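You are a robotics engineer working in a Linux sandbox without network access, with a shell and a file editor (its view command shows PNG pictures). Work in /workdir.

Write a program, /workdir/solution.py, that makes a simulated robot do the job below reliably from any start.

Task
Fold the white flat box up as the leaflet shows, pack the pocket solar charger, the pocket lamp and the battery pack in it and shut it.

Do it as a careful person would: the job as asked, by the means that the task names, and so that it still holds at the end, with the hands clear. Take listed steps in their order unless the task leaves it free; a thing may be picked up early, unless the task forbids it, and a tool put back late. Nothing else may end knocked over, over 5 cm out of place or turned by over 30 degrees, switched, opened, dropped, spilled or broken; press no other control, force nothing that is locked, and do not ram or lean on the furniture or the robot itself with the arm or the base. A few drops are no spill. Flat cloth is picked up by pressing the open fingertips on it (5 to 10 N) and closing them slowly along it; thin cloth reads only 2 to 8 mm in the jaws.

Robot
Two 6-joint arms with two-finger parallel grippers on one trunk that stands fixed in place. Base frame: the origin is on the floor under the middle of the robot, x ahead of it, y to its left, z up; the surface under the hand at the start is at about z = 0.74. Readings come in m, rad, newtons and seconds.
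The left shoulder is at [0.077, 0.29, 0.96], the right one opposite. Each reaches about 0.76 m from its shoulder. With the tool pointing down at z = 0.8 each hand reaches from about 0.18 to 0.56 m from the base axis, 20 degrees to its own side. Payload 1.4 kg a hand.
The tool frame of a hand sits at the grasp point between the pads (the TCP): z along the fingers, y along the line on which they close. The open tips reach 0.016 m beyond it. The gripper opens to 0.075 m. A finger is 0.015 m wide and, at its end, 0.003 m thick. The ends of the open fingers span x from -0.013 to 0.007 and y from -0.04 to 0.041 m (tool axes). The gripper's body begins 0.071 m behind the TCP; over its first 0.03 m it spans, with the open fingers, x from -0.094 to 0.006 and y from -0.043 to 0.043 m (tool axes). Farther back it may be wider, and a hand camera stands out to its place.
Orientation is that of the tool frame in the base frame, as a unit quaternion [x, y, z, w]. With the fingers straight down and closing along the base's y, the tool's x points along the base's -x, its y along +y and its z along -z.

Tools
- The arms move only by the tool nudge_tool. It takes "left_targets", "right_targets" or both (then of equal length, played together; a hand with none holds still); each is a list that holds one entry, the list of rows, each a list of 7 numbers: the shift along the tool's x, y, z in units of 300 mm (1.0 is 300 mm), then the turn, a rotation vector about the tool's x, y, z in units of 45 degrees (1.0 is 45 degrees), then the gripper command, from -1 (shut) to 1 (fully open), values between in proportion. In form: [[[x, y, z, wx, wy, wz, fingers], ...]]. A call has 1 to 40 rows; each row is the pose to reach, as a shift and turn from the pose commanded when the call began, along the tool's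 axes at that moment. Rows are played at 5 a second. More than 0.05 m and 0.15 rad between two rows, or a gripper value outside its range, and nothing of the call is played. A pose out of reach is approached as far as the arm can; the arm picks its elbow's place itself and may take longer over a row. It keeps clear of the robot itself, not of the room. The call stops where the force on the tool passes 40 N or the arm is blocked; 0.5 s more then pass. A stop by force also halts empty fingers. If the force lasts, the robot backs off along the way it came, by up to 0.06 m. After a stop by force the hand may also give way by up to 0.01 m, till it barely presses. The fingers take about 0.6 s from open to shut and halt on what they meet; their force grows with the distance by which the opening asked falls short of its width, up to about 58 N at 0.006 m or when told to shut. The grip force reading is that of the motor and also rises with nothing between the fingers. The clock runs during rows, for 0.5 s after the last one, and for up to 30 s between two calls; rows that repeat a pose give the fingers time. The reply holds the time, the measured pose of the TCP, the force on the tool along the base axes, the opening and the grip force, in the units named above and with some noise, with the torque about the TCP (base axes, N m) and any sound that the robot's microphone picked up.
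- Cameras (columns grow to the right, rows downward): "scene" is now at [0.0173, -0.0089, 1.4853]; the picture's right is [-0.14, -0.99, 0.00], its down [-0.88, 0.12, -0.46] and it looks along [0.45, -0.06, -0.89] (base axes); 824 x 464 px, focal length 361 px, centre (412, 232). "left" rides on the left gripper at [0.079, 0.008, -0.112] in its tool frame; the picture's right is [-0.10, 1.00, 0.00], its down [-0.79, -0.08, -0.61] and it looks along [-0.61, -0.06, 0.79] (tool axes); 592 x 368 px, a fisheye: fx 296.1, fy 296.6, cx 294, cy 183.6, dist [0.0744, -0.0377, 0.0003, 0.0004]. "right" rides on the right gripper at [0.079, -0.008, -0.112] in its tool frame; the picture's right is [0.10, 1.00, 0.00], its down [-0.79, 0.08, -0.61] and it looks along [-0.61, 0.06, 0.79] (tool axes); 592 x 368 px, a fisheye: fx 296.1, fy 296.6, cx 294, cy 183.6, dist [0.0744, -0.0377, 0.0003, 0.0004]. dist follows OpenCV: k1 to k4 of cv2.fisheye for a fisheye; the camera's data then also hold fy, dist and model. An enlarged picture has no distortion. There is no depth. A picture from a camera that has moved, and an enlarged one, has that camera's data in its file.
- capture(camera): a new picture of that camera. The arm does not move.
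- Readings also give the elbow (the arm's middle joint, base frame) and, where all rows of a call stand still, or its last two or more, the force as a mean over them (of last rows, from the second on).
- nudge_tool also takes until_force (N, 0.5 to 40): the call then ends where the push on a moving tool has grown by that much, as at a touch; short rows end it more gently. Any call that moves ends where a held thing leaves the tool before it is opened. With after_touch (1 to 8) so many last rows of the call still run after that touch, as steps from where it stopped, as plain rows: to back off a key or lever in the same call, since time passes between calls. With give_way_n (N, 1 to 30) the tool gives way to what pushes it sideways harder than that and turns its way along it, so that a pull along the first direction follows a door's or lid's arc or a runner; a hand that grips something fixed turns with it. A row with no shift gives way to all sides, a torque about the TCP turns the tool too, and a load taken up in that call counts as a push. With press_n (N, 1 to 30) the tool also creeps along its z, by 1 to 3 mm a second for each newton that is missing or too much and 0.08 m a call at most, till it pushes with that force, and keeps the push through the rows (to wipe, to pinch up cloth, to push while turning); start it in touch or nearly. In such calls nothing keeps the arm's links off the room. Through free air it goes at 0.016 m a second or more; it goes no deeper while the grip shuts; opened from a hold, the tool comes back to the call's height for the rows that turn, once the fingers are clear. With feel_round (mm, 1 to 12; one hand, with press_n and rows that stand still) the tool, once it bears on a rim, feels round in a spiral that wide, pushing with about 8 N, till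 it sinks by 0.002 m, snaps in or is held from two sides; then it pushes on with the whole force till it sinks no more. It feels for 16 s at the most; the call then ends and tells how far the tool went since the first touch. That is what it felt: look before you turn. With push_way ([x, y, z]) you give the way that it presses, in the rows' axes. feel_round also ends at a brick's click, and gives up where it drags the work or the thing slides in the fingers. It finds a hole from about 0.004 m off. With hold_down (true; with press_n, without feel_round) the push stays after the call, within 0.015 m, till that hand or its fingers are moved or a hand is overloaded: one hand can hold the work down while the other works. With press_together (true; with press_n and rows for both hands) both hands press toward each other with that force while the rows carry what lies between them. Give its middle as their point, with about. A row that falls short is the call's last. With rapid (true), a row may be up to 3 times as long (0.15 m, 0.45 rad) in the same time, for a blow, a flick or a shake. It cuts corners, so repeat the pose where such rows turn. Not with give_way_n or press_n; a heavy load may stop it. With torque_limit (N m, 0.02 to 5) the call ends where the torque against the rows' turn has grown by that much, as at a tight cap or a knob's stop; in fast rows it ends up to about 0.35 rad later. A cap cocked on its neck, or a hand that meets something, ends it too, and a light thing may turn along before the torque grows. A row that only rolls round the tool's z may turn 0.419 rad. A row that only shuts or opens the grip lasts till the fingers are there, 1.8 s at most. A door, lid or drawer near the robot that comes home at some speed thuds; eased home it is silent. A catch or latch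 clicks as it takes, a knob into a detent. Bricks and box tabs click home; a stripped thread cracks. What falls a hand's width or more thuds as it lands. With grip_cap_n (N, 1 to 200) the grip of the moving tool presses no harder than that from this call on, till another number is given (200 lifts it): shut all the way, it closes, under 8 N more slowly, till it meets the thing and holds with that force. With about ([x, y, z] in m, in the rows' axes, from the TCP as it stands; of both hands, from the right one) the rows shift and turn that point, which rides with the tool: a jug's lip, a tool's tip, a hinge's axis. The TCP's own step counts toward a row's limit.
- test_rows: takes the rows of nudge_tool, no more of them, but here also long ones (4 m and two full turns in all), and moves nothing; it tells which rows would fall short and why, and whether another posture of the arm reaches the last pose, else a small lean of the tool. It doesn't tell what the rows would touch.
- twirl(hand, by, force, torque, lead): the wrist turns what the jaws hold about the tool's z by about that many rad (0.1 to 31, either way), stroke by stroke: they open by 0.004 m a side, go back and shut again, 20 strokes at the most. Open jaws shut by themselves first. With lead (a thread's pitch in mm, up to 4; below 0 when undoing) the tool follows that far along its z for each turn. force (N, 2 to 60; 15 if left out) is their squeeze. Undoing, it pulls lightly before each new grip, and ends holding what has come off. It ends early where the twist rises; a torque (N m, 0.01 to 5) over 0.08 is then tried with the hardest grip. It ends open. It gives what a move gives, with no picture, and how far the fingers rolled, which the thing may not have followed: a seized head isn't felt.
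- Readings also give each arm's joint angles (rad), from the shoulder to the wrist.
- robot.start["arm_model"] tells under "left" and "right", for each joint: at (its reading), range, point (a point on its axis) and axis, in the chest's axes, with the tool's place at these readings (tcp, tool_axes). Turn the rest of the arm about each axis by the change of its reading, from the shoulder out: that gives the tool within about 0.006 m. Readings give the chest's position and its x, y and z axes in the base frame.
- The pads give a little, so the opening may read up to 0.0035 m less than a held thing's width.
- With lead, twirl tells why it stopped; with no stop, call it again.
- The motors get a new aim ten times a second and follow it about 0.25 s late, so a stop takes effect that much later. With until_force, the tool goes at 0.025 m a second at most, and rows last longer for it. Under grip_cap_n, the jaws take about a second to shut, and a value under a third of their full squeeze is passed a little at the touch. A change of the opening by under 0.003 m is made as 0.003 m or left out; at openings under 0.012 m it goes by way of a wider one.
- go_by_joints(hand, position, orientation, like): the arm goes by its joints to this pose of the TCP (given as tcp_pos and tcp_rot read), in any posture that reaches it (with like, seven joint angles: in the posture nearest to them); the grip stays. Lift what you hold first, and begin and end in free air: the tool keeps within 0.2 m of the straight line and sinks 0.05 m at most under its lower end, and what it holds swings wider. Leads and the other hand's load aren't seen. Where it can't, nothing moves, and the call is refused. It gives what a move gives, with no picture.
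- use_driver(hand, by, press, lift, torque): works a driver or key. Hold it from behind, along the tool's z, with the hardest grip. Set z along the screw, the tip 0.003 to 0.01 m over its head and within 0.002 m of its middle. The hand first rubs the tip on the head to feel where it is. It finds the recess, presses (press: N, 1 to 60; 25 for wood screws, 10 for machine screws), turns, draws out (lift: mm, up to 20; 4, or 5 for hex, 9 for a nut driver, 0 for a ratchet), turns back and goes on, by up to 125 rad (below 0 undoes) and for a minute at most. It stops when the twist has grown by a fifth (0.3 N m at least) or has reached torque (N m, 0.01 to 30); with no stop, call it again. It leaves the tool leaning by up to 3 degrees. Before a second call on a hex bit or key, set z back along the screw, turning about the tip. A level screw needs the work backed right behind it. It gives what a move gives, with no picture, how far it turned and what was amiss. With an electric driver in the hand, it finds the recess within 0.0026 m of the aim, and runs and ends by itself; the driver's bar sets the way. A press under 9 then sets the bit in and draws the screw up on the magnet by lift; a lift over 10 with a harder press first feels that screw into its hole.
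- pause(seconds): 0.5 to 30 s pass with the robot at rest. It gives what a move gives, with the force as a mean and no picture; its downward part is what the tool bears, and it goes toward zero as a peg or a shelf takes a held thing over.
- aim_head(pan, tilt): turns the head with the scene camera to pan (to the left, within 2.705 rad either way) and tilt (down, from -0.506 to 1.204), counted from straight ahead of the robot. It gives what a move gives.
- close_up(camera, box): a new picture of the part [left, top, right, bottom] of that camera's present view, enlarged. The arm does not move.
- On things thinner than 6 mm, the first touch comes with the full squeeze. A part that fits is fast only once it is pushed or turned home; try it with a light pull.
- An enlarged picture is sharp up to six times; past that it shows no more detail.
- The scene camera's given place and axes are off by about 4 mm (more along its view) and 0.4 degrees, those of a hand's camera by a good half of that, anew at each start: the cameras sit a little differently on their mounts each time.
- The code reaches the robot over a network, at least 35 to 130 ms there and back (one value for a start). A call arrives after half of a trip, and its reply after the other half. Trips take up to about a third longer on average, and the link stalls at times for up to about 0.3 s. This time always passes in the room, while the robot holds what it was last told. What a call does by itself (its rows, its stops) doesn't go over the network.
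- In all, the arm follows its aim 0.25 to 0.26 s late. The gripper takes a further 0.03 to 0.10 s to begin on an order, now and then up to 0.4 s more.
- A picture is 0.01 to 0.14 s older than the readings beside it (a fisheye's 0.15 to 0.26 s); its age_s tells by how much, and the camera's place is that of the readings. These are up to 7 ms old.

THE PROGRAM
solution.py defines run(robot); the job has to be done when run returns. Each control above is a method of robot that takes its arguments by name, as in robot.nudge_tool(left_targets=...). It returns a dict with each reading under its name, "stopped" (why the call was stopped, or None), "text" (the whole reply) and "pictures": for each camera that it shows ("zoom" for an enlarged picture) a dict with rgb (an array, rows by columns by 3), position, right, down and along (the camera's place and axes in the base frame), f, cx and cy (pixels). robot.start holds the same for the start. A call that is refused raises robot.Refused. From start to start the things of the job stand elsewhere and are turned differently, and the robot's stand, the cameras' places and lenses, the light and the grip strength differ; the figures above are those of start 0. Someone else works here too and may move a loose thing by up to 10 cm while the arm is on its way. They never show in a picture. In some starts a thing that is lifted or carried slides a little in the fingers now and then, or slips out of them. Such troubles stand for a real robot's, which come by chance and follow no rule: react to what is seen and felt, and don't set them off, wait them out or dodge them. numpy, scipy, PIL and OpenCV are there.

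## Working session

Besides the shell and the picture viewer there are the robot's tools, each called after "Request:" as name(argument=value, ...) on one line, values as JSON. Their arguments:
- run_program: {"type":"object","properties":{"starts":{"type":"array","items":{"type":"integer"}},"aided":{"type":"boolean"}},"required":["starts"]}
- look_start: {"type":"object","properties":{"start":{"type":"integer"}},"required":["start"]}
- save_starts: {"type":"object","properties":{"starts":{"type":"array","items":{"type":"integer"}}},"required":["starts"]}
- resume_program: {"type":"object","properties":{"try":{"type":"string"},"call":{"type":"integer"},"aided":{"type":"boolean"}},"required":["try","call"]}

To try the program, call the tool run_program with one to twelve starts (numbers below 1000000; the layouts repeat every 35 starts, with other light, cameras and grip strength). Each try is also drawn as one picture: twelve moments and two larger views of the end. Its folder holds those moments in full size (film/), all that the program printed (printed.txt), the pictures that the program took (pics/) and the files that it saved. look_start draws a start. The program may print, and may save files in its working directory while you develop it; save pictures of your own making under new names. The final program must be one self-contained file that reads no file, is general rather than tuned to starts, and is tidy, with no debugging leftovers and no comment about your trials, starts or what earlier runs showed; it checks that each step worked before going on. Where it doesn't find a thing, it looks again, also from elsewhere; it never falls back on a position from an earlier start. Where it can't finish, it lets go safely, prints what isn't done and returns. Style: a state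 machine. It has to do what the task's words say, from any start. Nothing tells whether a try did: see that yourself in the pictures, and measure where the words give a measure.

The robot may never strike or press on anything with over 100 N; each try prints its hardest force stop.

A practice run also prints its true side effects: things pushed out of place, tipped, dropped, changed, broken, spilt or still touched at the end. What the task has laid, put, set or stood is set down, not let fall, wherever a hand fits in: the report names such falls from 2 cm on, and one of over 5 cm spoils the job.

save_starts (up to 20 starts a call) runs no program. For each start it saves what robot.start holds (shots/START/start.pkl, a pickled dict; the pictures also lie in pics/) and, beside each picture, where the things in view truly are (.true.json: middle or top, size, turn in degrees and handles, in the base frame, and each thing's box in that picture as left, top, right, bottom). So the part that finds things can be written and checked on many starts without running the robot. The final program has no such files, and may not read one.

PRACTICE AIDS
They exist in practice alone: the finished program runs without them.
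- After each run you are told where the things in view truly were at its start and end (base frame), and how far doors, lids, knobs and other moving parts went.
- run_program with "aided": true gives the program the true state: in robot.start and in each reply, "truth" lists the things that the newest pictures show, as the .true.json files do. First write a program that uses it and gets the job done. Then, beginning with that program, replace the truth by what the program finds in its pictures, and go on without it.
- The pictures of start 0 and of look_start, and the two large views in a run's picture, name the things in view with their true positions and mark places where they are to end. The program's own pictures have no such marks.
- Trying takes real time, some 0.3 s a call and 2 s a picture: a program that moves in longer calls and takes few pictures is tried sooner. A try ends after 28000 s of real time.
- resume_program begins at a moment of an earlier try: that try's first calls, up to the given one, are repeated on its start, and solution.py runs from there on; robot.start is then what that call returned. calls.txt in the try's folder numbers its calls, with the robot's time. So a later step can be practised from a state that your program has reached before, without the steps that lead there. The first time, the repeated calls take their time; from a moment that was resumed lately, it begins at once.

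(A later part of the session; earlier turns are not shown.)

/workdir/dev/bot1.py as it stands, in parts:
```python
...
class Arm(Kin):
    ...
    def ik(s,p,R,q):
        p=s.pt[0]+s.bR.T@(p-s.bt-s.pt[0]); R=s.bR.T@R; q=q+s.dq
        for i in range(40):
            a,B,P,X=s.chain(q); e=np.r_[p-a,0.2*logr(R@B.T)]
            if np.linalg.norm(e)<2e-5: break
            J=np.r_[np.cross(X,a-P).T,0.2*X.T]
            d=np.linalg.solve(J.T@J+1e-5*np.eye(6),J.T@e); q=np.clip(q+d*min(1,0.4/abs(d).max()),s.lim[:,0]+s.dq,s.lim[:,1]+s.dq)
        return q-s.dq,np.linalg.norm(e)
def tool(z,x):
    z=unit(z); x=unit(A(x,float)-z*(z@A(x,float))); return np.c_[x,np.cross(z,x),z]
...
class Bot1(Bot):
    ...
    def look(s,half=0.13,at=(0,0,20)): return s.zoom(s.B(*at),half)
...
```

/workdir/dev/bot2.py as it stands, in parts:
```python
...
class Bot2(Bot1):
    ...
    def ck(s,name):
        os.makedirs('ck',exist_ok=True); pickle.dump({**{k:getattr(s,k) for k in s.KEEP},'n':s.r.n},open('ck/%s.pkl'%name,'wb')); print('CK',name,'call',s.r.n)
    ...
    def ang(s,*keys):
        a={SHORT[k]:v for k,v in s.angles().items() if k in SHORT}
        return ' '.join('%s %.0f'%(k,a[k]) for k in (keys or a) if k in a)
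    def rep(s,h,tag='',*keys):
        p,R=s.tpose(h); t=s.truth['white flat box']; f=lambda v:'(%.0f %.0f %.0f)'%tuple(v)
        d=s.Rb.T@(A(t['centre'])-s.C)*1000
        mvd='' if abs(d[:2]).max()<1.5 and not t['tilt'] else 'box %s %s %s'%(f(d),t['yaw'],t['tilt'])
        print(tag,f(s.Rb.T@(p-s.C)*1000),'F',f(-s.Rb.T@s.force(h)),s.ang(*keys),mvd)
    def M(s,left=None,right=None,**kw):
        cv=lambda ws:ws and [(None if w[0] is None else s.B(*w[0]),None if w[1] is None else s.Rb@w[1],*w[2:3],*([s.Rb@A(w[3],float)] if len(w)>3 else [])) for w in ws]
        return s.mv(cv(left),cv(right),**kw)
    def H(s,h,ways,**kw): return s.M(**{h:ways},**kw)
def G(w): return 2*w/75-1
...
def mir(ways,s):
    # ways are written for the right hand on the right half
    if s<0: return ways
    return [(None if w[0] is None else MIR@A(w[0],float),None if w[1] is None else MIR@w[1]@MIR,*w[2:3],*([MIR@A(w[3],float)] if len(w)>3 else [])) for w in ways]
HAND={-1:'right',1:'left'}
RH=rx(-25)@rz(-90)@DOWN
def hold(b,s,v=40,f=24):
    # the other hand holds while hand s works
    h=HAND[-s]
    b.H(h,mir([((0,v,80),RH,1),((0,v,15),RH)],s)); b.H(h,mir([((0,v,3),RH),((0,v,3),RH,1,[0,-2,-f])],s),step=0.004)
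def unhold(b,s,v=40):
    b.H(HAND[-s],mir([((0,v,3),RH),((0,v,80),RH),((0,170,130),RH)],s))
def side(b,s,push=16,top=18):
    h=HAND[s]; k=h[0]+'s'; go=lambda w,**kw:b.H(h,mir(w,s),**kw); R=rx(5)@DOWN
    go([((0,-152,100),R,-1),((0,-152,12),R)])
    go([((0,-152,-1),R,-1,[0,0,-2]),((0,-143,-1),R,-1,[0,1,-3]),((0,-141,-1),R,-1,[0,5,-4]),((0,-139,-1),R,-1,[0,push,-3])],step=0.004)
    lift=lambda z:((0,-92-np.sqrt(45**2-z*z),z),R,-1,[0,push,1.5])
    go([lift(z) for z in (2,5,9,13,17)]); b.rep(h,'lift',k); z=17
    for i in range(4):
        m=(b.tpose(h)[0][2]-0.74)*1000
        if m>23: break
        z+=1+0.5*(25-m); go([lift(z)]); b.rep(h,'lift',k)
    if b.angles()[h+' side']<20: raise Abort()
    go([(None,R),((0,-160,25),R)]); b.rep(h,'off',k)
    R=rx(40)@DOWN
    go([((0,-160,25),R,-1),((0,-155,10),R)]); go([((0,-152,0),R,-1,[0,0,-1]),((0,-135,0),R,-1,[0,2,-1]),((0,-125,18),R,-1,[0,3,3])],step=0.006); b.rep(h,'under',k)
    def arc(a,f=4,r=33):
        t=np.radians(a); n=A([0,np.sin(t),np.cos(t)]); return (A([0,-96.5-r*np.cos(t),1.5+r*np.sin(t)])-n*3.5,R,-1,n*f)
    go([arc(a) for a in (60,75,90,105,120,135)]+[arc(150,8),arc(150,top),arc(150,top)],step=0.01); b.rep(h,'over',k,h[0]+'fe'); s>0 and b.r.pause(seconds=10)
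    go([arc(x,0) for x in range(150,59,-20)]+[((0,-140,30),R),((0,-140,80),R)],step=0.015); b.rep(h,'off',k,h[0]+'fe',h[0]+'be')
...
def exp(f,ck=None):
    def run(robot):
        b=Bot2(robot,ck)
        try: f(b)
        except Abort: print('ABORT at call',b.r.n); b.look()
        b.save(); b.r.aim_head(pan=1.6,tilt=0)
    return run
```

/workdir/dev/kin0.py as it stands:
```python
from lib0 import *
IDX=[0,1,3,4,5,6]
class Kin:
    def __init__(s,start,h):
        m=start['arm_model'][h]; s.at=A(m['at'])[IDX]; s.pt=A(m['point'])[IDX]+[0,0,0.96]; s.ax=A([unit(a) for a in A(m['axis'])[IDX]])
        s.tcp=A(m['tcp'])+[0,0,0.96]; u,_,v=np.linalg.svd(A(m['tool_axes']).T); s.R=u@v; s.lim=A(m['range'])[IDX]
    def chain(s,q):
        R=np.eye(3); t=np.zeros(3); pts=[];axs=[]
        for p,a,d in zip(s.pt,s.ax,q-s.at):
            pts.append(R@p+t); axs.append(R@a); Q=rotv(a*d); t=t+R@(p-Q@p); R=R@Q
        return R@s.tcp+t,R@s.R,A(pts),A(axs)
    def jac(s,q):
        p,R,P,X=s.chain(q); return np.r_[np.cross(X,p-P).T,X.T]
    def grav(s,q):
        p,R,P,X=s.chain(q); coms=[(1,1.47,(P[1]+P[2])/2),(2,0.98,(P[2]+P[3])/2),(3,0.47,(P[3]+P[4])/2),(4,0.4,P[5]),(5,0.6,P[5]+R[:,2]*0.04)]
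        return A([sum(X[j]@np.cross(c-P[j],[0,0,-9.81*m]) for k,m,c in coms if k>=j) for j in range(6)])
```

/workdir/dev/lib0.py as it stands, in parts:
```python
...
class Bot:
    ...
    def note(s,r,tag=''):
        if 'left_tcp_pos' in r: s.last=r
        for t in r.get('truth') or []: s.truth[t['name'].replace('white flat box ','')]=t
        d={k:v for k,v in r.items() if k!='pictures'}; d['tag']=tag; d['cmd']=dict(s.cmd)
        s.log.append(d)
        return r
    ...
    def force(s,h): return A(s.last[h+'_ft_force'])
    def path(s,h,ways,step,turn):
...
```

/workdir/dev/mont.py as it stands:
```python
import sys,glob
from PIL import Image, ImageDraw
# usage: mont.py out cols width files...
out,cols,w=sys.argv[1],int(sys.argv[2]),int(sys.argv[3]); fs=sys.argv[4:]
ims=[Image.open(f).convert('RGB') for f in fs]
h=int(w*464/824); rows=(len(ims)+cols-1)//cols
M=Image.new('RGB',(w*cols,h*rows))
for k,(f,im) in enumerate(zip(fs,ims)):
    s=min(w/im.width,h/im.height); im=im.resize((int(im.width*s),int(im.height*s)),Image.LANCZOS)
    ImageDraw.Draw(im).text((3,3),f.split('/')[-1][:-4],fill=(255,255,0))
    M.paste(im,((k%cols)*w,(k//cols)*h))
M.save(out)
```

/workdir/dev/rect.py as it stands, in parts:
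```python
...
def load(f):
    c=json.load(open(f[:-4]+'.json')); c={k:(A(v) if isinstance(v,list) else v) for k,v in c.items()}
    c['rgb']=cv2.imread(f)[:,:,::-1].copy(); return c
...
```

```bash
cd /workdir; cat > dev/qerr.py <<'E'
import sys,glob; sys.path.insert(0,'/workdir/dev')
from bot1 import *
st=pickle.load(open('shots/28/start.pkl','rb'))
L=pickle.load(open(sys.argv[1]+'/log.pkl','rb')); h=sys.argv[2]
K=Arm(st,h); K.dq*=0; K.bt*=0; K.bR=np.eye(3)
for i in range(int(sys.argv[3]),min(len(L),int(sys.argv[4]))):
    d=L[i]
    if h+'_joint angles' not in d: continue
    q=A(d[h+'_joint angles'])[IDX]; p,R=d['cmd'][h]; qc,e=K.ik(p,R,q)
    print(i,np.round(q,2),np.round(qc-q,3),'dp',np.round((p-d[h+'_tcp_pos'])*1000),d[h+'_ft_force'],d[h+'_wrist_torque'],round(e,4),d['clock'])
E
python3 dev/qerr.py runs/020_start63 left 18 22; python3 dev/qerr.py runs/019_start63 left 18 25;  python3 dev/qerr.py runs/019_start63 right 5 9; python3 -c "
import pickle
L=pickle.load(open('runs/020_start63/log.pkl','rb')); print(L[20]['text'][:900])"
```

```text
18 [0.57 0.74 1.68 0.6  1.48 0.62] [ 0.     0.006 -0.002  0.005  0.004 -0.002] dp [-1.  2. -2.] [0.9, 1.0, 1.4] [-0.01, 0.03, 0.03] 0.0 40.7
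19 [0.6  0.78 1.64 0.58 1.48 0.64] [ 0.068 -0.003 -0.041 -0.215 -0.212  0.067] dp [ 10. -89.  30.] [0.2, 17.2, 4.4] [0.22, -0.03, -0.05] 0.0 43.5
20 [0.61 0.75 1.59 0.7  1.52 0.63] [ 0.068 -0.025 -0.037 -0.28  -0.271  0.093] dp [  15. -106.   44.] [1.3, -1.3, -1.4] [0.04, 0.01, 0.0] 0.0 45.6
18 [0.58 0.74 1.68 0.61 1.49 0.62] [-0.004  0.006 -0.002 -0.     0.002 -0.002] dp [ 1.  2. -2.] [0.0, -0.1, 0.4] [-0.05, 0.02, -0.02] 0.0 41.3
19 [0.6  0.78 1.64 0.58 1.48 0.64] [ 0.072 -0.001 -0.049 -0.227 -0.224  0.074] dp [ 11. -94.  33.] [-2.3, 18.2, 3.6] [0.25, -0.03, -0.05] 0.0 44.0
20 [0.63 0.78 1.57 0.68 1.54 0.66] [ 0.063 -0.012 -0.031 -0.2   -0.223  0.072] dp [  4. -87.  28.] [2.6, 13.2, 1.0] [0.22, -0.04, -0.08] 0.0 46.2
21 [0.63 0.79 1.56 0.7  1.55 0.67] [ 0.063 -0.008 -0.028 -0.186 -0.209  0.065] dp [  2. -82.  23.] [0.7, 14.8, 2.2] [0.15, 0.02, -0.01] 0.0 47.0
22 [0.64 0.8  1.55 0.71 1.56 0.67] [ 0.06  -0.003 -0.029 -0.165 -0.197  0.06 ] dp [  0. -77.  19.] [0.9, 15.4, 1.6] [0.15, 0.02, -0.06] 0.0 47.7
23 [0.64 0.81 1.54 0.71 1.57 0.68] [ 0.059  0.004 -0.033 -0.138 -0.185  0.058] dp [ -2. -71.  15.] [1.8, 11.8, 2.0] [0.13, -0.04, -0.04] 0.0 48.5
24 [0.55 0.7  1.67 0.65 1.49 0.59] [-0.002 -0.011  0.013 -0.01  -0.005 -0.001] dp [-0.  1.  1.] [1.9, -1.6, -1.1] [0.03, -0.01, 0.02] 0.0 50.2
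5 [0.12 0.62 1.92 0.6  1.46 0.12] [ 0.003  0.002  0.002 -0.001 -0.002  0.004] dp [-2.  1. -1.] [0.6, -0.2, 0.7] [-0.05, 0.03, -0.03] 0.0 9.7
6 [0.15 0.65 1.92 0.55 1.45 0.16] [ 0.074  0.009 -0.013 -0.072 -0.281  0.076] dp [ 4. 74. 13.] [2.6, -17.6, 4.0] [-0.26, 0.02, 0.07] 0.0 12.5
7 [0.19 0.59 1.88 0.65 1.48 0.19] [ 0.066  0.012 -0.004 -0.09  -0.26   0.074] dp [ 3. 69.  7.] [1.5, -15.2, 5.8] [-0.15, 0.03, -0.03] 0.0 14.4
8 [0.09 0.59 1.9  0.64 1.46 0.1 ] [-0.002 -0.01   0.005 -0.     0.001 -0.001] dp [ 0. -0.  3.] [-1.2, -0.2, 1.2] [-0.03, 0.02, -0.02] 0.0 16.2
clock: 45.6
left_tcp_pos: [0.3738, 0.0412, 0.7847]
left_tcp_rot: [-0.01, 0.998, -0.047, 0.028]
left_ft_force: [1.3, -1.3, -1.4]
left_wrist_torque: [0.04, 0.01, 0.0]
left_grip_width: 0.0
left_gripper_force: 43.0
left_joint angles: [0.607, 0.747, 0.0, 1.593, 0.702, 1.525, 0.63]
left_elbow: [0.2239, 0.1862, 1.154]
right_tcp_pos: [0.3759, -0.1339, 0.7608]
right_tcp_rot: [-0.688, 0.69, 0.16, 0.157]
right_ft_force: [-0.7, 0.3, 1.5]
right_wrist_torque: [0.03, -0.02, -0.01]
right_grip_width: 0.0748
right_gripper_force: 0.0
right_joint angles: [0.398, 0.545, 0.0, 2.08, 0.333, 1.155, -1.129]
right_elbow: [0.2041, -0.239, 1.1861]
left joints allow a turn about the tool's z of: [2.793, -1.396]
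chest position: [-0.0, 0.0001, 0.96]
chest axes: [[1.0, 0.0, 0.0], [0.0, 1.0, 0.0], [0.0, 0.0, 1.0]]
head pan, tilt: [-0.429, 1.201]
stops so far: 1
stopped in row 5 (left hand): the arm was blocked; the comma
```

```bash
cd /workdir; sed -i 's/push=16,top=18/push=13,top=16/; s/\[0,push,1.5\])/[0,push,2.0])/' dev/bot2.py
```

```text
(no output)
```

Request:
run_program(starts=[63], aided=true)

```text
start 63: the program ran to its end; ended at 93 s after 46 calls; force stops 0; side effects: pk box is still touched; picture: runs/021_start63/film.png
truly, at the start (base frame, m): white flat box middle [0.378, -0.088, 0.741], turned -90.0 degrees; pocket solar charger middle [0.356, 0.105, 0.748], turned 56.0 degrees; white flat box inside top [0.38, -0.088, 0.743], turned -90.0 degrees; pocket lamp middle [0.453, 0.107, 0.749], turned -126.0 degrees; battery pack middle [0.548, 0.113, 0.749], turned -26.0 degrees; white flat box front wall middle [0.299, -0.088, 0.741], turned to -0.0 degrees (shut 90.0, open 0.0); white flat box wall top middle [0.273, -0.088, 0.741], turned to -0.0 degrees (shut 90.0, open 0.0); white flat box inner wall middle [0.248, -0.088, 0.741], turned to -0.0 degrees (shut 90.0, open 0.0); white flat box right front ear middle [0.297, -0.207, 0.741], turned to -0.0 degrees (shut 90.0, open 0.0); white flat box right side middle [0.378, -0.207, 0.741], turned to 0.0 degrees (shut 90.0, open 0.0); white flat box left front ear middle [0.297, 0.031, 0.741], turned to -0.0 degrees (shut 90.0, open 0.0); white flat box back wall middle [0.458, -0.088, 0.741], turned to -0.0 degrees (shut 90.0, open 0.0); white flat box left side middle [0.378, 0.031, 0.741], turned to 0.0 degrees (shut 90.0, open 0.0); white flat box right back ear middle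 [0.457, -0.207, 0.741], turned to 0.0 degrees (shut 90.0, open 0.0); white flat box left back ear middle [0.457, 0.031, 0.741], turned to 0.0 degrees (shut 90.0, open 0.0); white flat box lid middle [0.532, -0.088, 0.741], turned to -0.0 degrees (shut 90.0, open 0.0)
truly, at the end (base frame, m): white flat box middle [0.378, -0.088, 0.741], turned -90.0 degrees; pocket solar charger middle [0.356, 0.105, 0.748], turned 56.0 degrees; white flat box inside top [0.38, -0.088, 0.743], turned -90.0 degrees; pocket lamp middle [0.453, 0.107, 0.749], turned -126.0 degrees; battery pack middle [0.548, 0.113, 0.749], turned -26.0 degrees; white flat box right side middle [0.378, -0.191, 0.763], turned to 75.3 degrees (shut 90.0, open 0.0); white flat box front wall middle [0.299, -0.088, 0.742], turned to 0.3 degrees (shut 90.0, open 0.0); white flat box back wall middle [0.458, -0.088, 0.741], turned to 0.1 degrees (shut 90.0, open 0.0); white flat box right front ear middle [0.297, -0.193, 0.763], turned to -5.5 degrees (shut 90.0, open 0.0); white flat box right back ear middle [0.457, -0.193, 0.762], turned to -5.5 degrees (shut 90.0, open 0.0); white flat box wall top middle [0.273, -0.088, 0.742], turned to -0.3 degrees (shut 90.0, open 0.0); white flat box inner wall middle [0.248, -0.088, 0.742], turned to 0.6 degrees (shut 90.0, open 0.0); white flat box left side middle [0.378, 0.01, 0.764], turned to 85.9 degrees (shut 90.0, open 0.0); white flat box left front ear middle [0.296, 0.01, 0.764], turned to -0.4 degrees (shut 90.0, open 0.0); white flat box left back ear middle [0.457, 0.01, 0.764], turned to 0.9 degrees (shut 90.0, open 0.0); white flat box lid middle [0.532, -0.088, 0.742], turned to 0.1 degrees (shut 90.0, open 0.0)
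truly, parts that move: white flat box front wall turns from 90 (shut) to 0 (open) degrees: -0 at the start, -1 to 0.3 on the way, 0.3 at the end; white flat box wall top turns from 90 (shut) to 0 (open) degrees: -0 at the start, -0.4 to -0 on the way, -0.3 at the end; white flat box inner wall turns from 90 (shut) to 0 (open) degrees: -0 at the start, -0 to 0.8 on the way, 0.6 at the end; white flat box right front ear turns from 90 (shut) to 0 (open) degrees: -0 at the start, -17 to -0 on the way, -5.5 at the end; white flat box right side turns from 90 (shut) to 0 (open) degrees: 0 at the start, 0 to 142.7 on the way, 75.3 at the end; white flat box left front ear turns from 90 (shut) to 0 (open) degrees: -0 at the start, -23.9 to 6.1 on the way, -0.4 at the end; white flat box back wall turns from 90 (shut) to 0 (open) degrees: -0 at the start, -0.3 to 0.4 on the way, 0.1 at the end; white flat box left side turns from 90 (shut) to 0 (open) degrees: 0 at the start, 0 to 144.7 on the way, 85.9 at the end
lift (0 -130 23) F (1 12 -3) rs 35 
off (-1 -161 23) F (-0 0 -0) rs 12 
under (1 -127 21) F (0 5 0) rs 40 
over (-1 -70 19) F (0 6 -12) rs 143 rfe -17 
off (-1 -142 79) F (-0 -1 1) rs 75 rfe -6 rbe -6 
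lift (3 132 22) F (1 -13 -3) ls 28 
lift (2 118 37) F (1 -11 -8) ls 56 
off (-1 159 25) F (-1 -0 1) ls 31 
under (2 114 29) F (-0 -0 2) ls 62 
over (-3 73 17) F (0 -6 -11) ls 141 lfe -13 
off (-0 141 79) F (0 -0 -0) ls 86 lfe -10 lbe -10 
CK sides call 27
(-92, -100) (-93 139 28) F (-0 -2 0) ls 92 lfe 0 
(-90, -80) (-93 126 28) F (1 -3 0) ls 105 lfe 6 
(-78, -63) (-92 124 30) F (2 -5 -2) ls 110 lfe 6 
(-45, -62) (-76 127 30) F (4 -4 -1) ls 112 lfe 6 
pinch (-44 100 28) F (1 -3 -0) ls 107 lfe -0 
0.0176
off (-33 92 69) F (-0 1 1) ls 86 lfe -0 
(82, -100) (82 140 28) F (2 -2 -1) ls 90 lbe -2 
(78, -80) (81 127 28) F (2 -3 -0) ls 102 lbe 8 
(62, -63) (80 124 30) F (-6 -2 1) ls 104 lbe 8 
(30, -62) (64 125 31) F (-6 -4 -0) ls 105 lbe 8 
pinch (27 97 28) F (-1 -1 -1) ls 111 lbe 1 
0.0184
off (25 94 69) F (0 0 1) ls 86 lbe 1
```

```bash
cd /workdir; cp runs/021_start63/ck/* dev/ck/; python3 - <<'E'
s=open('dev/bot2.py').read()
s=s.replace("def side(b,s,push=13,top=16):","def side(b,s,push=13,top=16,test=None):")
s=s.replace("    go([arc(a) for a in (60,75,90,105,120,135)]","    if test: return test(go,arc,R)\n    go([arc(a) for a in (60,75,90,105,120,135)]")
s=s.replace("s>0 and b.r.pause(seconds=10)","b.r.pause(seconds=10)")
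open('dev/bot2.py','w').write(s)
E
cat > dev/e16.py <<'E'
import sys; sys.path.insert(0,'/workdir/dev')
from bot2 import *
def f(b):
    b.M(right=[((0,-190,150),DOWN)]); b.look()
    def test(go,arc,R):
        for A_,T in ((90,0),(90,0),(90,5),(90,10),(90,30),(90,30),(120,0),(120,5),(120,10),(120,30)):
            go([arc(a,2) for a in (60,(60+A_)/2,A_)],step=0.02); a0=b.ang('rs'); F=b.force('right')
            if T: b.note(b.r.pause(seconds=T))
            a1=b.ang('rs'); F1=b.force('right')
            go([arc(60,0),((0,-140,30),R)],step=0.03); print(A_,T,a0,a1,F,F1,'->',b.ang('rs'),b.last['clock'])
        b.note(b.r.pause(seconds=30)); print(b.ang('rs'))
    hold(b,-1); side(b,-1,test=test)
run=exp(f)
E
cp dev/e16.py solution.py
```

```text
(no output)
```

Request:
run_program(starts=[63], aided=true)

```text
start 63: the program ran to its end; ended at 200 s after 39 calls; force stops 0; side effects: pk box is still touched; picture: runs/022_start63/film.png
truly, at the start (base frame, m): white flat box middle [0.378, -0.088, 0.741], turned -90.0 degrees; pocket solar charger middle [0.356, 0.105, 0.748], turned 56.0 degrees; white flat box inside top [0.38, -0.088, 0.743], turned -90.0 degrees; pocket lamp middle [0.453, 0.107, 0.749], turned -126.0 degrees; battery pack middle [0.548, 0.113, 0.749], turned -26.0 degrees; white flat box front wall middle [0.299, -0.088, 0.741], turned to -0.0 degrees (shut 90.0, open 0.0); white flat box wall top middle [0.273, -0.088, 0.741], turned to -0.0 degrees (shut 90.0, open 0.0); white flat box inner wall middle [0.248, -0.088, 0.741], turned to -0.0 degrees (shut 90.0, open 0.0); white flat box right front ear middle [0.297, -0.207, 0.741], turned to -0.0 degrees (shut 90.0, open 0.0); white flat box right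 side middle [0.378, -0.207, 0.741], turned to 0.0 degrees (shut 90.0, open 0.0); white flat box left front ear middle [0.297, 0.031, 0.741], turned to -0.0 degrees (shut 90.0, open 0.0); white flat box back wall middle [0.458, -0.088, 0.741], turned to -0.0 degrees (shut 90.0, open 0.0); white flat box left side middle [0.378, 0.031, 0.741], turned to 0.0 degrees (shut 90.0, open 0.0); white flat box right back ear middle [0.457, -0.207, 0.741], turned to 0.0 degrees (shut 90.0, open 0.0); white flat box left back ear middle [0.457, 0.031, 0.741], turned to 0.0 degrees (shut 90.0, open 0.0); white flat box lid middle [0.532, -0.088, 0.741], turned to -0.0 degrees (shut 90.0, open 0.0)
truly, at the end (base frame, m): white flat box middle [0.378, -0.088, 0.741], turned -90.0 degrees; pocket solar charger middle [0.356, 0.105, 0.748], turned 56.0 degrees; white flat box inside top [0.38, -0.088, 0.743], turned -90.0 degrees; pocket lamp middle [0.453, 0.107, 0.749], turned -126.0 degrees; battery pack middle [0.548, 0.113, 0.749], turned -26.0 degrees; white flat box right side middle [0.378, -0.193, 0.762], turned to 67.0 degrees (shut 90.0, open 0.0); white flat box left side middle [0.378, 0.031, 0.742], turned to 0.2 degrees (shut 90.0, open 0.0); white flat box front wall middle [0.299, -0.088, 0.742], turned to 0.0 degrees (shut 90.0, open 0.0); white flat box right front ear middle [0.297, -0.193, 0.762], turned to 0.0 degrees (shut 90.0, open 0.0); white flat box right back ear middle [0.457, -0.193, 0.762], turned to 0.1 degrees (shut 90.0, open 0.0); white flat box back wall middle [0.458, -0.088, 0.741], turned to 0.1 degrees (shut 90.0, open 0.0); white flat box left front ear middle [0.297, 0.031, 0.742], turned to 0.0 degrees (shut 90.0, open 0.0); white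 flat box left back ear middle [0.457, 0.031, 0.742], turned to 0.1 degrees (shut 90.0, open 0.0); white flat box wall top middle [0.273, -0.088, 0.742], turned to -0.0 degrees (shut 90.0, open 0.0); white flat box inner wall middle [0.248, -0.088, 0.742], turned to -0.0 degrees (shut 90.0, open 0.0); white flat box lid middle [0.532, -0.088, 0.742], turned to -0.1 degrees (shut 90.0, open 0.0)
truly, parts that move: white flat box front wall turns from 90 (shut) to 0 (open) degrees: -0 at the start, -0 to -0 on the way, 0 at the end; white flat box wall top turns from 90 (shut) to 0 (open) degrees: -0 at the start, -0 to -0 on the way, -0 at the end; white flat box inner wall turns from 90 (shut) to 0 (open) degrees: -0 at the start, -0 to -0 on the way, -0 at the end; white flat box right front ear turns from 90 (shut) to 0 (open) degrees: -0 at the start, -0 to -0 on the way, 0 at the end; white flat box right side turns from 90 (shut) to 0 (open) degrees: 0 at the start, 0 to 113.9 on the way, 67 at the end; white flat box left front ear turns from 90 (shut) to 0 (open) degrees: -0 at the start, -0 to -0 on the way, 0 at the end; white flat box back wall turns from 90 (shut) to 0 (open) degrees: -0 at the start, -0 to 0.1 on the way, 0.1 at the end; white flat box left side turns from 90 (shut) to 0 (open) degrees: 0 at the start, 0 to 0.2 on the way, 0.2 at the end
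lift (-0 -130 24) F (-0 12 -2) rs 36 
off (-1 -161 24) F (-1 -0 1) rs 13 
under (-1 -126 21) F (0 5 -0) rs 41 
90 0 rs 76 rs 76 [-0.2 -3.4  0.1] [-0.2 -3.4  0.1] -> rs 36 21.6
90 0 rs 36 rs 36 [ 1.5 -0.4  0. ] [ 1.5 -0.4  0. ] -> rs 36 23.9
90 5 rs 36 rs 36 [ 1.1  0.1 -1.6] [ 0.8 -0.3 -0.2] -> rs 36 31.8
90 10 rs 36 rs 36 [0.  0.  0.2] [ 1.1  0.5 -1. ] -> rs 36 44.6
90 30 rs 36 rs 36 [ 0.6 -0.3  0.3] [ 0.4  1.1 -1.2] -> rs 36 77.5
90 30 rs 83 rs 85 [-0.1 -4.1  4.4] [ 0.4 -1.5  3.2] -> rs 49 110.3
120 0 rs 109 rs 109 [ 1.  -2.7 -0.4] [ 1.  -2.7 -0.4] -> rs 53 112.8
120 5 rs 113 rs 113 [-1.3 -2.7  1.1] [ 0.  -2.2 -0.2] -> rs 65 120.8
120 10 rs 114 rs 114 [ 1.1 -2.6 -0.6] [ 0.7 -1.7  0.3] -> rs 67 133.9
120 30 rs 112 rs 112 [ 1.4 -2.2  0.9] [ 0.1 -2.1  1.5] -> rs 67 166.9
rs 67
```

```bash
cd /workdir; cat >> dev/bot2.py <<'E'
def ear2(b,s,e,top=145,r=38,z=27,tilt=18):
    h=HAND[s]; k=h[0]+'s'; ke=h[0]+('fe' if e<0 else 'be'); go=lambda w,**kw:b.H(h,mir(w,s),**kw); t=np.radians(tilt)
    def at(a,w,z=z,yaw=None):
        f=lambda a:A([e*np.cos(np.radians(a)),np.sin(np.radians(a)),0]); d=f(a if yaw is None else yaw)
        return (A([e*53.2,-99,z])+r*f(a),tool(d*np.sin(t)-A([0,0,np.cos(t)]),-d),G(w))
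    y0=30 if e<0 else 0
    go([at(0,50,90,y0),at(0,50,z,y0)]); go([at(5,35,z,y0),at(15,20,z,max(y0,15)),at(30,5)]); b.rep(h,'fork',k,ke)
    for a in (60,90,120,top): go([at(x,5) for x in (a-20,a-10,a)]); b.rep(h,a,k,ke)
    b.look(0.1,(0,60*s,10)); b.r.pause(seconds=5)
    go([at(top,5),at(top,8),at(top-5,8,60),at(top-5,8,90)],step=0.02); b.rep(h,'off',k,ke)
E
cat > dev/e17.py <<'E'
import sys; sys.path.insert(0,'/workdir/dev')
from bot2 import *
def f(b):
    b.H('right',mir([((0,40,3),RH),((0,40,15),RH),((0,60,15),RH)],1)); b.H('right',mir([((0,60,3),RH),((0,60,3),RH,1,[0,0,-12])],1),step=0.004)
    ear2(b,1,-1); ear2(b,1,1,top=140); b.M(left=[((0,170,130),DOWN)]); b.look(); b.ck('lears')
run=exp(f,'sides')
E
cp dev/e17.py solution.py; ls runs/021_start63; sed -n 26,28p runs/021_start63/calls.txt
```

```text
calls.txt
ck
film
film.png
log.pkl
pics
printed.txt
solution.py
26 64.4 s pause
27 67.8 s nudge_tool
28 69.9 s nudge_tool
```

Request:
resume_program(try="021_start63", call=27, aided=true)

```text
start 63: the program ran to its end; ended at 95 s after 14 calls; force stops 1, the hardest at 40 N; side effects: none; picture: runs/023_start63/film.png
truly, at the start (base frame, m): white flat box middle [0.378, -0.088, 0.741], turned -90.0 degrees; pocket solar charger middle [0.356, 0.105, 0.748], turned 56.0 degrees; white flat box inside top [0.38, -0.088, 0.743], turned -90.0 degrees; pocket lamp middle [0.453, 0.107, 0.749], turned -126.0 degrees; battery pack middle [0.548, 0.113, 0.749], turned -26.0 degrees; white flat box front wall middle [0.299, -0.088, 0.741], turned to -0.0 degrees (shut 90.0, open 0.0); white flat box wall top middle [0.273, -0.088, 0.741], turned to -0.0 degrees (shut 90.0, open 0.0); white flat box inner wall middle [0.248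, -0.088, 0.741], turned to -0.0 degrees (shut 90.0, open 0.0); white flat box right front ear middle [0.297, -0.207, 0.741], turned to -0.0 degrees (shut 90.0, open 0.0); white flat box right side middle [0.378, -0.207, 0.741], turned to 0.0 degrees (shut 90.0, open 0.0); white flat box left front ear middle [0.297, 0.031, 0.741], turned to -0.0 degrees (shut 90.0, open 0.0); white flat box back wall middle [0.458, -0.088, 0.741], turned to -0.0 degrees (shut 90.0, open 0.0); white flat box left side middle [0.378, 0.031, 0.741], turned to 0.0 degrees (shut 90.0, open 0.0); white flat box right back ear middle [0.457, -0.207, 0.741], turned to 0.0 degrees (shut 90.0, open 0.0); white flat box left back ear middle [0.457, 0.031, 0.741], turned to 0.0 degrees (shut 90.0, open 0.0); white flat box lid middle [0.532, -0.088, 0.741], turned to -0.0 degrees (shut 90.0, open 0.0)
truly, at the end (base frame, m): white flat box middle [0.378, -0.088, 0.741], turned -90.0 degrees; pocket solar charger middle [0.356, 0.105, 0.748], turned 56.0 degrees; white flat box inside top [0.38, -0.088, 0.743], turned -90.0 degrees; pocket lamp middle [0.453, 0.107, 0.749], turned -126.0 degrees; battery pack middle [0.548, 0.113, 0.749], turned -26.0 degrees; white flat box right side middle [0.378, -0.19, 0.763], turned to 75.1 degrees (shut 90.0, open 0.0); white flat box left front ear middle [0.321, -0.01, 0.773], turned to 82.1 degrees (shut 90.0, open 0.0); white flat box left side middle [0.378, 0.017, 0.763], turned to 69.1 degrees (shut 90.0, open 0.0); white flat box right front ear middle [0.297, -0.193, 0.763], turned to -5.5 degrees (shut 90.0, open 0.0); white flat box right back ear middle [0.457, -0.193, 0.763], turned to -5.5 degrees (shut 90.0, open 0.0); white flat box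 front wall middle [0.299, -0.088, 0.742], turned to 0.5 degrees (shut 90.0, open 0.0); white flat box back wall middle [0.457, -0.088, 0.742], turned to 0.1 degrees (shut 90.0, open 0.0); white flat box wall top middle [0.273, -0.088, 0.742], turned to -0.0 degrees (shut 90.0, open 0.0); white flat box left back ear middle [0.456, 0.02, 0.761], turned to -8.7 degrees (shut 90.0, open 0.0); white flat box inner wall middle [0.248, -0.088, 0.742], turned to -0.0 degrees (shut 90.0, open 0.0); white flat box right lid wing middle [0.534, -0.196, 0.742], turned to 1.4 degrees (shut 90.0, open 0.0)
truly, parts that move: white flat box front wall turns from 90 (shut) to 0 (open) degrees: -0 at the start, -0 to 1.7 on the way, 0.5 at the end; white flat box wall top turns from 90 (shut) to 0 (open) degrees: -0 at the start, -0 to -0 on the way, -0 at the end; white flat box inner wall turns from 90 (shut) to 0 (open) degrees: -0 at the start, -0 to -0 on the way, -0 at the end; white flat box right front ear turns from 90 (shut) to 0 (open) degrees: -0 at the start, -17 to -0 on the way, -5.5 at the end; white flat box right side turns from 90 (shut) to 0 (open) degrees: 0 at the start, 0 to 142.7 on the way, 75.1 at the end; white flat box left front ear turns from 90 (shut) to 0 (open) degrees: -0 at the start, -23.9 to 141 on the way, 82.1 at the end; white flat box back wall turns from 90 (shut) to 0 (open) degrees: -0 at the start, -0 to 2.8 on the way, 0.1 at the end; white flat box left side turns from 90 (shut) to 0 (open) degrees: 0 at the start, 0 to 144.7 on the way, 69.1 at the end
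fork (-89 80 27) F (1 -3 -2) ls 88 lfe 25 
60 (-74 65 27) F (2 -1 0) ls 89 lfe 54 
90 (-54 59 28) F (1 -1 -2) ls 88 lfe 84 
120 (-33 63 29) F (-0 -0 -1) ls 86 lfe 114 
145 (-19 75 28) F (1 -1 0) ls 85 lfe 141 
off (-26 79 80) F (-1 1 3) ls 55 lfe 129 box (0 -2 20) -90.0 11
STOP  stopped in row 2 (right hand): the force on the tool passed its limit at 40 N (the readings are from after the stop); the commanded pose is now the measured one
ABORT at call 39
```

```bash
cd /workdir; python3 dev/mont.py pics/a.png 2 700 $(ls runs/023_start63/pics/*zoom.png | tail -2); python3 dev/qerr.py runs/023_start63 right 8 16;  python3 dev/qerr.py runs/023_start63 left 8 16
```

```text
8 [ 0.34  0.53  2.11  0.34  1.15 -1.2 ] [0.002 0.054 0.025 0.031 0.037 0.002] dp [-26. -15. -22.] [1.4, 0.5, 13.0] [-0.02, 0.12, 0.06] 0.0 84.8
10 [ 0.34  0.52  2.11  0.36  1.14 -1.2 ] [0.004 0.071 0.023 0.015 0.039 0.005] dp [-26. -14. -27.] [-0.4, -1.5, 16.9] [0.02, 0.3, 0.16] 0.0 92.2
11 [ 0.34  0.52  2.12  0.35  1.14 -1.2 ] [0.004 0.062 0.022 0.022 0.043 0.005] dp [-25. -15. -25.] [-1.6, -0.5, 1.0] [-0.02, 0.0, 0.02] 0.0 93.0
8 [0.85 0.62 1.78 0.35 1.64 0.27] [-0.005  0.001  0.008  0.006 -0.003  0.005] dp [-2.  4. -3.] [-1.2, 1.4, 0.0] [-0.04, -0.04, -0.02] 0.0 84.8
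10 [0.85 0.52 1.7  0.55 1.61 0.18] [-0.001 -0.026 -0.011  0.01  -0.007  0.003] dp [ 2. -4. 13.] [1.1, -1.0, -2.9] [-0.06, 0.01, -0.04] 0.0 92.2
11 [0.85 0.52 1.7  0.55 1.61 0.2 ] [-0.194  0.361 -0.376  0.066  0.14   0.483] dp [116.  22. -59.] [0.4, 0.5, 0.0] [-0.02, 0.02, 0.01] 0.0 93.0
```

View /workdir/pics/a.png

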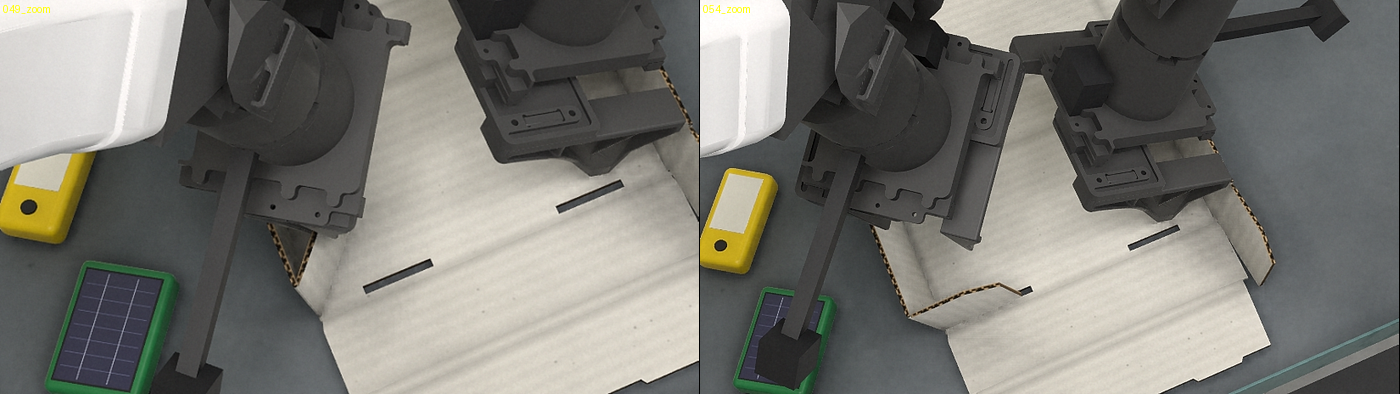

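```bash
cd /workdir; python3 - <<'E'
s=open('dev/bot2.py').read()
s=s.replace("""    for a in (60,90,120,top): go([at(x,5) for x in (a-20,a-10,a)]); b.rep(h,a,k,ke)
    b.look(0.1,(0,60*s,10)); b.r.pause(seconds=5)
    go([at(top,5),at(top,8),at(top-5,8,60),at(top-5,8,90)],step=0.02); b.rep(h,'off',k,ke)""","""    go([at(x,5) for x in np.linspace(45,top,8)]); b.rep(h,top,k,ke)
    b.r.pause(seconds=5)
    go([at(x,5) for x in np.linspace(top,95,5)]+[at(90,26),at(90,26),at(90,26,90)],step=0.02); b.rep(h,'off',k,ke)""")
open('dev/bot2.py','w').write(s)
E
cat > dev/e17.py <<'E'
import sys; sys.path.insert(0,'/workdir/dev')
from bot2 import *
def f(b):
    b.H('right',mir([((0,40,3),RH),((0,40,15),RH),((0,55,15),RH)],1)); b.H('right',mir([((0,55,3),RH),((0,55,3),RH,1,[0,0,-12])],1),step=0.004)
    ear2(b,1,-1); ear2(b,1,1,top=140); b.M(left=[((0,170,130),DOWN)]); b.look(); b.ck('lears')
    unhold(b,1,55); hold(b,-1,55,12); ear2(b,-1,-1); ear2(b,-1,1,top=140); b.M(right=[((0,-170,130),DOWN)]); unhold(b,-1,55); b.look(); b.ck('ears'); print(b.ang())
run=exp(f,'sides')
E
cp dev/e17.py solution.py
```

```text
(no output)
```

Request:
resume_program(try="021_start63", call=27, aided=true)

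```text
start 63: the program ran to its end; ended at 143 s after 24 calls; force stops 0; side effects: pk box right front ear is still touched; pk box left back ear is still touched; picture: runs/024_start63/film.png
truly, at the start (base frame, m): white flat box middle [0.378, -0.088, 0.741], turned -90.0 degrees; pocket solar charger middle [0.356, 0.105, 0.748], turned 56.0 degrees; white flat box inside top [0.38, -0.088, 0.743], turned -90.0 degrees; pocket lamp middle [0.453, 0.107, 0.749], turned -126.0 degrees; battery pack middle [0.548, 0.113, 0.749], turned -26.0 degrees; white flat box front wall middle [0.299, -0.088, 0.741], turned to -0.0 degrees (shut 90.0, open 0.0); white flat box wall top middle [0.273, -0.088, 0.741], turned to -0.0 degrees (shut 90.0, open 0.0); white flat box inner wall middle [0.248, -0.088, 0.741], turned to -0.0 degrees (shut 90.0, open 0.0); white flat box right front ear middle [0.297, -0.207, 0.741], turned to -0.0 degrees (shut 90.0, open 0.0); white flat box right side middle [0.378, -0.207, 0.741], turned to 0.0 degrees (shut 90.0, open 0.0); white flat box left front ear middle [0.297, 0.031, 0.741], turned to -0.0 degrees (shut 90.0, open 0.0); white flat box back wall middle [0.458, -0.088, 0.741], turned to -0.0 degrees (shut 90.0, open 0.0); white flat box left side middle [0.378, 0.031, 0.741], turned to 0.0 degrees (shut 90.0, open 0.0); white flat box right back ear middle [0.457, -0.207, 0.741], turned to 0.0 degrees (shut 90.0, open 0.0); white flat box left back ear middle [0.457, 0.031, 0.741], turned to 0.0 degrees (shut 90.0, open 0.0); white flat box lid middle [0.532, -0.088, 0.741], turned to -0.0 degrees (shut 90.0, open 0.0)
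truly, at the end (base frame, m): white flat box middle [0.363, -0.091, 0.741], turned -91.0 degrees; pocket solar charger middle [0.356, 0.105, 0.748], turned 56.0 degrees; white flat box inside top [0.365, -0.091, 0.743], turned -91.0 degrees; pocket lamp middle [0.453, 0.107, 0.749], turned -126.0 degrees; battery pack middle [0.548, 0.113, 0.749], turned -26.0 degrees; white flat box right front ear middle [0.325, -0.169, 0.768], turned to 125.8 degrees (shut 90.0, open 0.0); white flat box left side middle [0.365, 0.011, 0.763], turned to 76.0 degrees (shut 90.0, open 0.0); white flat box right side middle [0.362, -0.192, 0.764], turned to 78.2 degrees (shut 90.0, open 0.0); white flat box left back ear middle [0.437, -0.006, 0.767], turned to 41.2 degrees (shut 90.0, open 0.0); white flat box left front ear middle [0.308, -0.016, 0.77], turned to 83.8 degrees (shut 90.0, open 0.0); white flat box back wall middle [0.442, -0.092, 0.741], turned to 0.0 degrees (shut 90.0, open 0.0); white flat box front wall middle [0.284, -0.09, 0.742], turned to 0.9 degrees (shut 90.0, open 0.0); white flat box wall top middle [0.258, -0.089, 0.742], turned to -0.0 degrees (shut 90.0, open 0.0); white flat box right back ear middle [0.44, -0.196, 0.763], turned to -5.5 degrees (shut 90.0, open 0.0); white flat box inner wall middle [0.233, -0.089, 0.743], turned to -0.0 degrees (shut 90.0, open 0.0); white flat box lid middle [0.516, -0.093, 0.742], turned to 0.0 degrees (shut 90.0, open 0.0)
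truly, parts that move: white flat box front wall turns from 90 (shut) to 0 (open) degrees: -0 at the start, -0 to 0.9 on the way, 0.9 at the end; white flat box wall top turns from 90 (shut) to 0 (open) degrees: -0 at the start, -0 to -0 on the way, -0 at the end; white flat box inner wall turns from 90 (shut) to 0 (open) degrees: -0 at the start, -0 to -0 on the way, -0 at the end; white flat box right front ear turns from 90 (shut) to 0 (open) degrees: -0 at the start, -5.6 to 144.2 on the way, 125.8 at the end; white flat box right side turns from 90 (shut) to 0 (open) degrees: 0 at the start, 0 to 87.4 on the way, 78.2 at the end; white flat box left front ear turns from 90 (shut) to 0 (open) degrees: -0 at the start, -10 to 144.1 on the way, 83.8 at the end; white flat box back wall turns from 90 (shut) to 0 (open) degrees: -0 at the start, -0 to 0.3 on the way, 0 at the end; white flat box left side turns from 90 (shut) to 0 (open) degrees: 0 at the start, 0 to 88.1 on the way, 76 at the end
fork (-89 81 26) F (1 -2 -0) ls 88 lfe 25 
145 (-33 75 26) F (4 -1 -1) ls 84 lfe 144 box (-8 -1 1) -85.0 0
off (-54 60 90) F (1 -0 1) ls 84 lfe 84 box (-8 -1 1) -85.0 0
fork (87 82 26) F (-1 1 1) ls 87 lbe 25 box (-8 -1 1) -85.0 0
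140 (6 66 28) F (1 3 0) ls 84 lbe 135 box (-8 -1 1) -85.0 0
off (50 62 88) F (2 -1 0) ls 82 lbe 79 box (-7 -1 1) -86.0 0
CK lears call 41
REACH right  0.0337 [ 0.4146  0.3047  2.313   0.7116  1.2983 -2.0595]
REACH right  0.0312 [ 0.4701  0.3397  2.261   0.7141  1.2879 -2.0595]
fork (-92 -80 27) F (-0 0 0) rs 87 rfe 36 box (-5 -2 1) -84.0 0
REACH right  0.0032 [ 0.4157  0.3513  2.258   0.2221  1.492  -0.1794]
145 (-23 -77 25) F (-1 -0 -0) rs 78 rfe 144 box (-11 -1 2) -89.0 0
STOP  stopped in row 5 (right hand): the held thing left the tool; the commanded pose is now the measured one
ABORT at call 49
```

View /workdir/runs/024_start63/film.png

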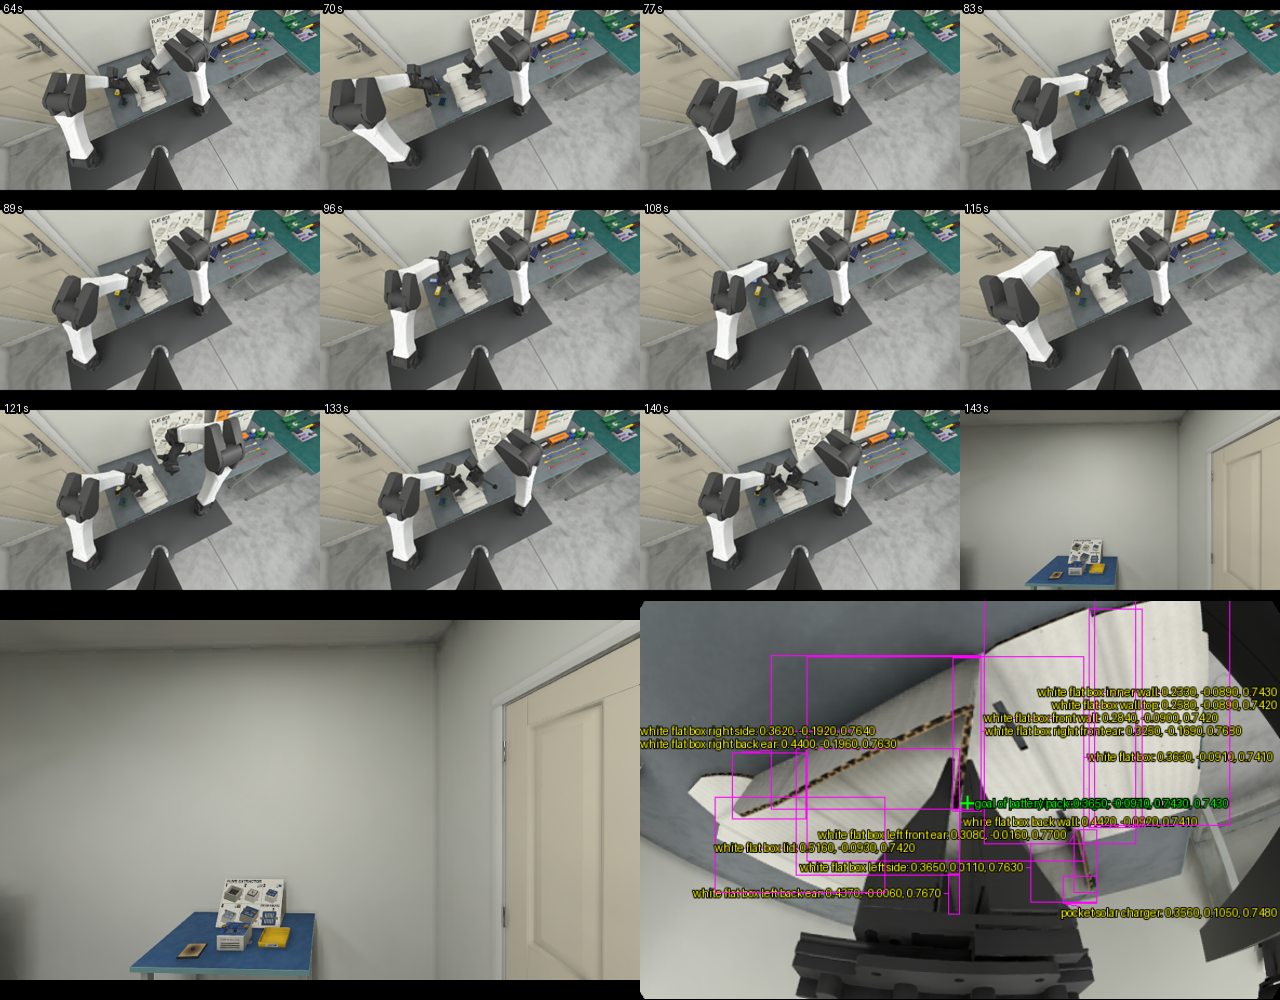

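```bash
cd /workdir; python3 dev/qerr.py runs/024_start63 right 1 9;  python3 dev/qerr.py runs/024_start63 left 3 9; ls runs/024_start63/film
```

```text
1 [ 0.35  0.5   2.09  0.39  1.14 -1.18] [-0.001 -0.008  0.001  0.002 -0.003 -0.002] dp [0. 0. 3.] [0.6, -0.3, -0.7] [-0.01, 0.0, 0.01] 0.0 69.7
2 [ 0.36  0.53  2.11  0.34  1.15 -1.18] [-0.003  0.056  0.023  0.032  0.034  0.002] dp [-25. -16. -22.] [-0.1, 0.7, 13.1] [0.06, 0.11, 0.03] 0.0 71.5
3 [ 0.35  0.53  2.11  0.34  1.15 -1.18] [0.    0.056 0.024 0.032 0.036 0.002] dp [-26. -16. -22.] [0.0, 0.7, 11.9] [0.03, 0.08, 0.09] 0.0 76.8
4 [ 0.35  0.54  2.11  0.34  1.15 -1.18] [0.    0.054 0.024 0.032 0.036 0.002] dp [-26. -16. -22.] [-0.3, 0.8, 13.1] [0.02, 0.04, 0.03] 0.0 78.0
5 [ 0.34  0.54  2.1   0.32  1.16 -1.15] [ 0.016  0.054  0.028  0.052  0.022 -0.024] dp [-34. -11. -23.] [2.4, -1.5, 14.3] [-0.01, 0.53, -0.03] 0.0 83.4
6 [ 0.34  0.54  2.1   0.32  1.16 -1.18] [ 0.014  0.054  0.03   0.048  0.025 -0.003] dp [-34. -12. -23.] [2.5, -1.9, 14.5] [0.02, 0.49, 0.06] 0.0 92.5
7 [ 0.34  0.54  2.1   0.32  1.16 -1.18] [ 0.013  0.054  0.03   0.048  0.025 -0.003] dp [-34. -12. -23.] [3.4, -2.6, 13.5] [0.0, 0.48, 0.04] 0.0 96.2
8 [ 0.34  0.54  2.1   0.32  1.16 -1.18] [ 0.013  0.054  0.03   0.046  0.025 -0.003] dp [-34. -12. -23.] [2.8, -1.3, 13.2] [0.02, 0.46, 0.04] 0.0 98.2
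3 [ 0.91  0.55  1.89  0.66  1.25 -1.67] [ 0.001  0.008 -0.001  0.005  0.005 -0.007] dp [-0.  1. -3.] [0.3, -0.8, 1.0] [-0.02, 0.02, 0.0] 0.0 76.8
4 [ 0.93  0.61  1.79  0.7   1.24 -1.66] [ 0.002  0.003 -0.005 -0.002  0.012  0.004] dp [ 2. -1. -1.] [-1.0, 1.6, 0.2] [-0.02, 0.02, 0.01] 0.0 78.0
5 [0.86 0.62 1.79 0.37 1.6  0.29] [-0.012  0.004 -0.003 -0.018  0.034 -0.01 ] dp [12.  4. -0.] [-3.5, 1.0, 1.0] [-0.08, 0.06, 0.03] 0.0 83.4
6 [ 0.9   0.5   1.69  0.62  1.36 -0.6 ] [-0.001 -0.01   0.003 -0.002  0.002 -0.002] dp [1. 0. 3.] [-0.7, 0.1, -0.9] [-0.03, 0.0, 0.02] 0.0 92.5
7 [0.66 0.88 1.32 0.61 1.74 0.68] [-0.002  0.009 -0.003  0.     0.008  0.003] dp [ 1.  2. -3.] [-0.4, -0.2, 0.6] [0.01, 0.01, 0.0] 0.0 96.2
8 [0.68 0.88 1.32 0.55 1.62 0.19] [ 0.003  0.    -0.004  0.001 -0.012 -0.006] dp [-2. -4.  1.] [0.9, -0.7, -1.1] [0.05, 0.02, 0.02] 0.0 98.2
00_64s.png
01_70s.png
02_77s.png
03_83s.png
04_89s.png
05_96s.png
06_108s.png
07_115s.png
08_121s.png
09_133s.png
10_140s.png
11_143s.png
```

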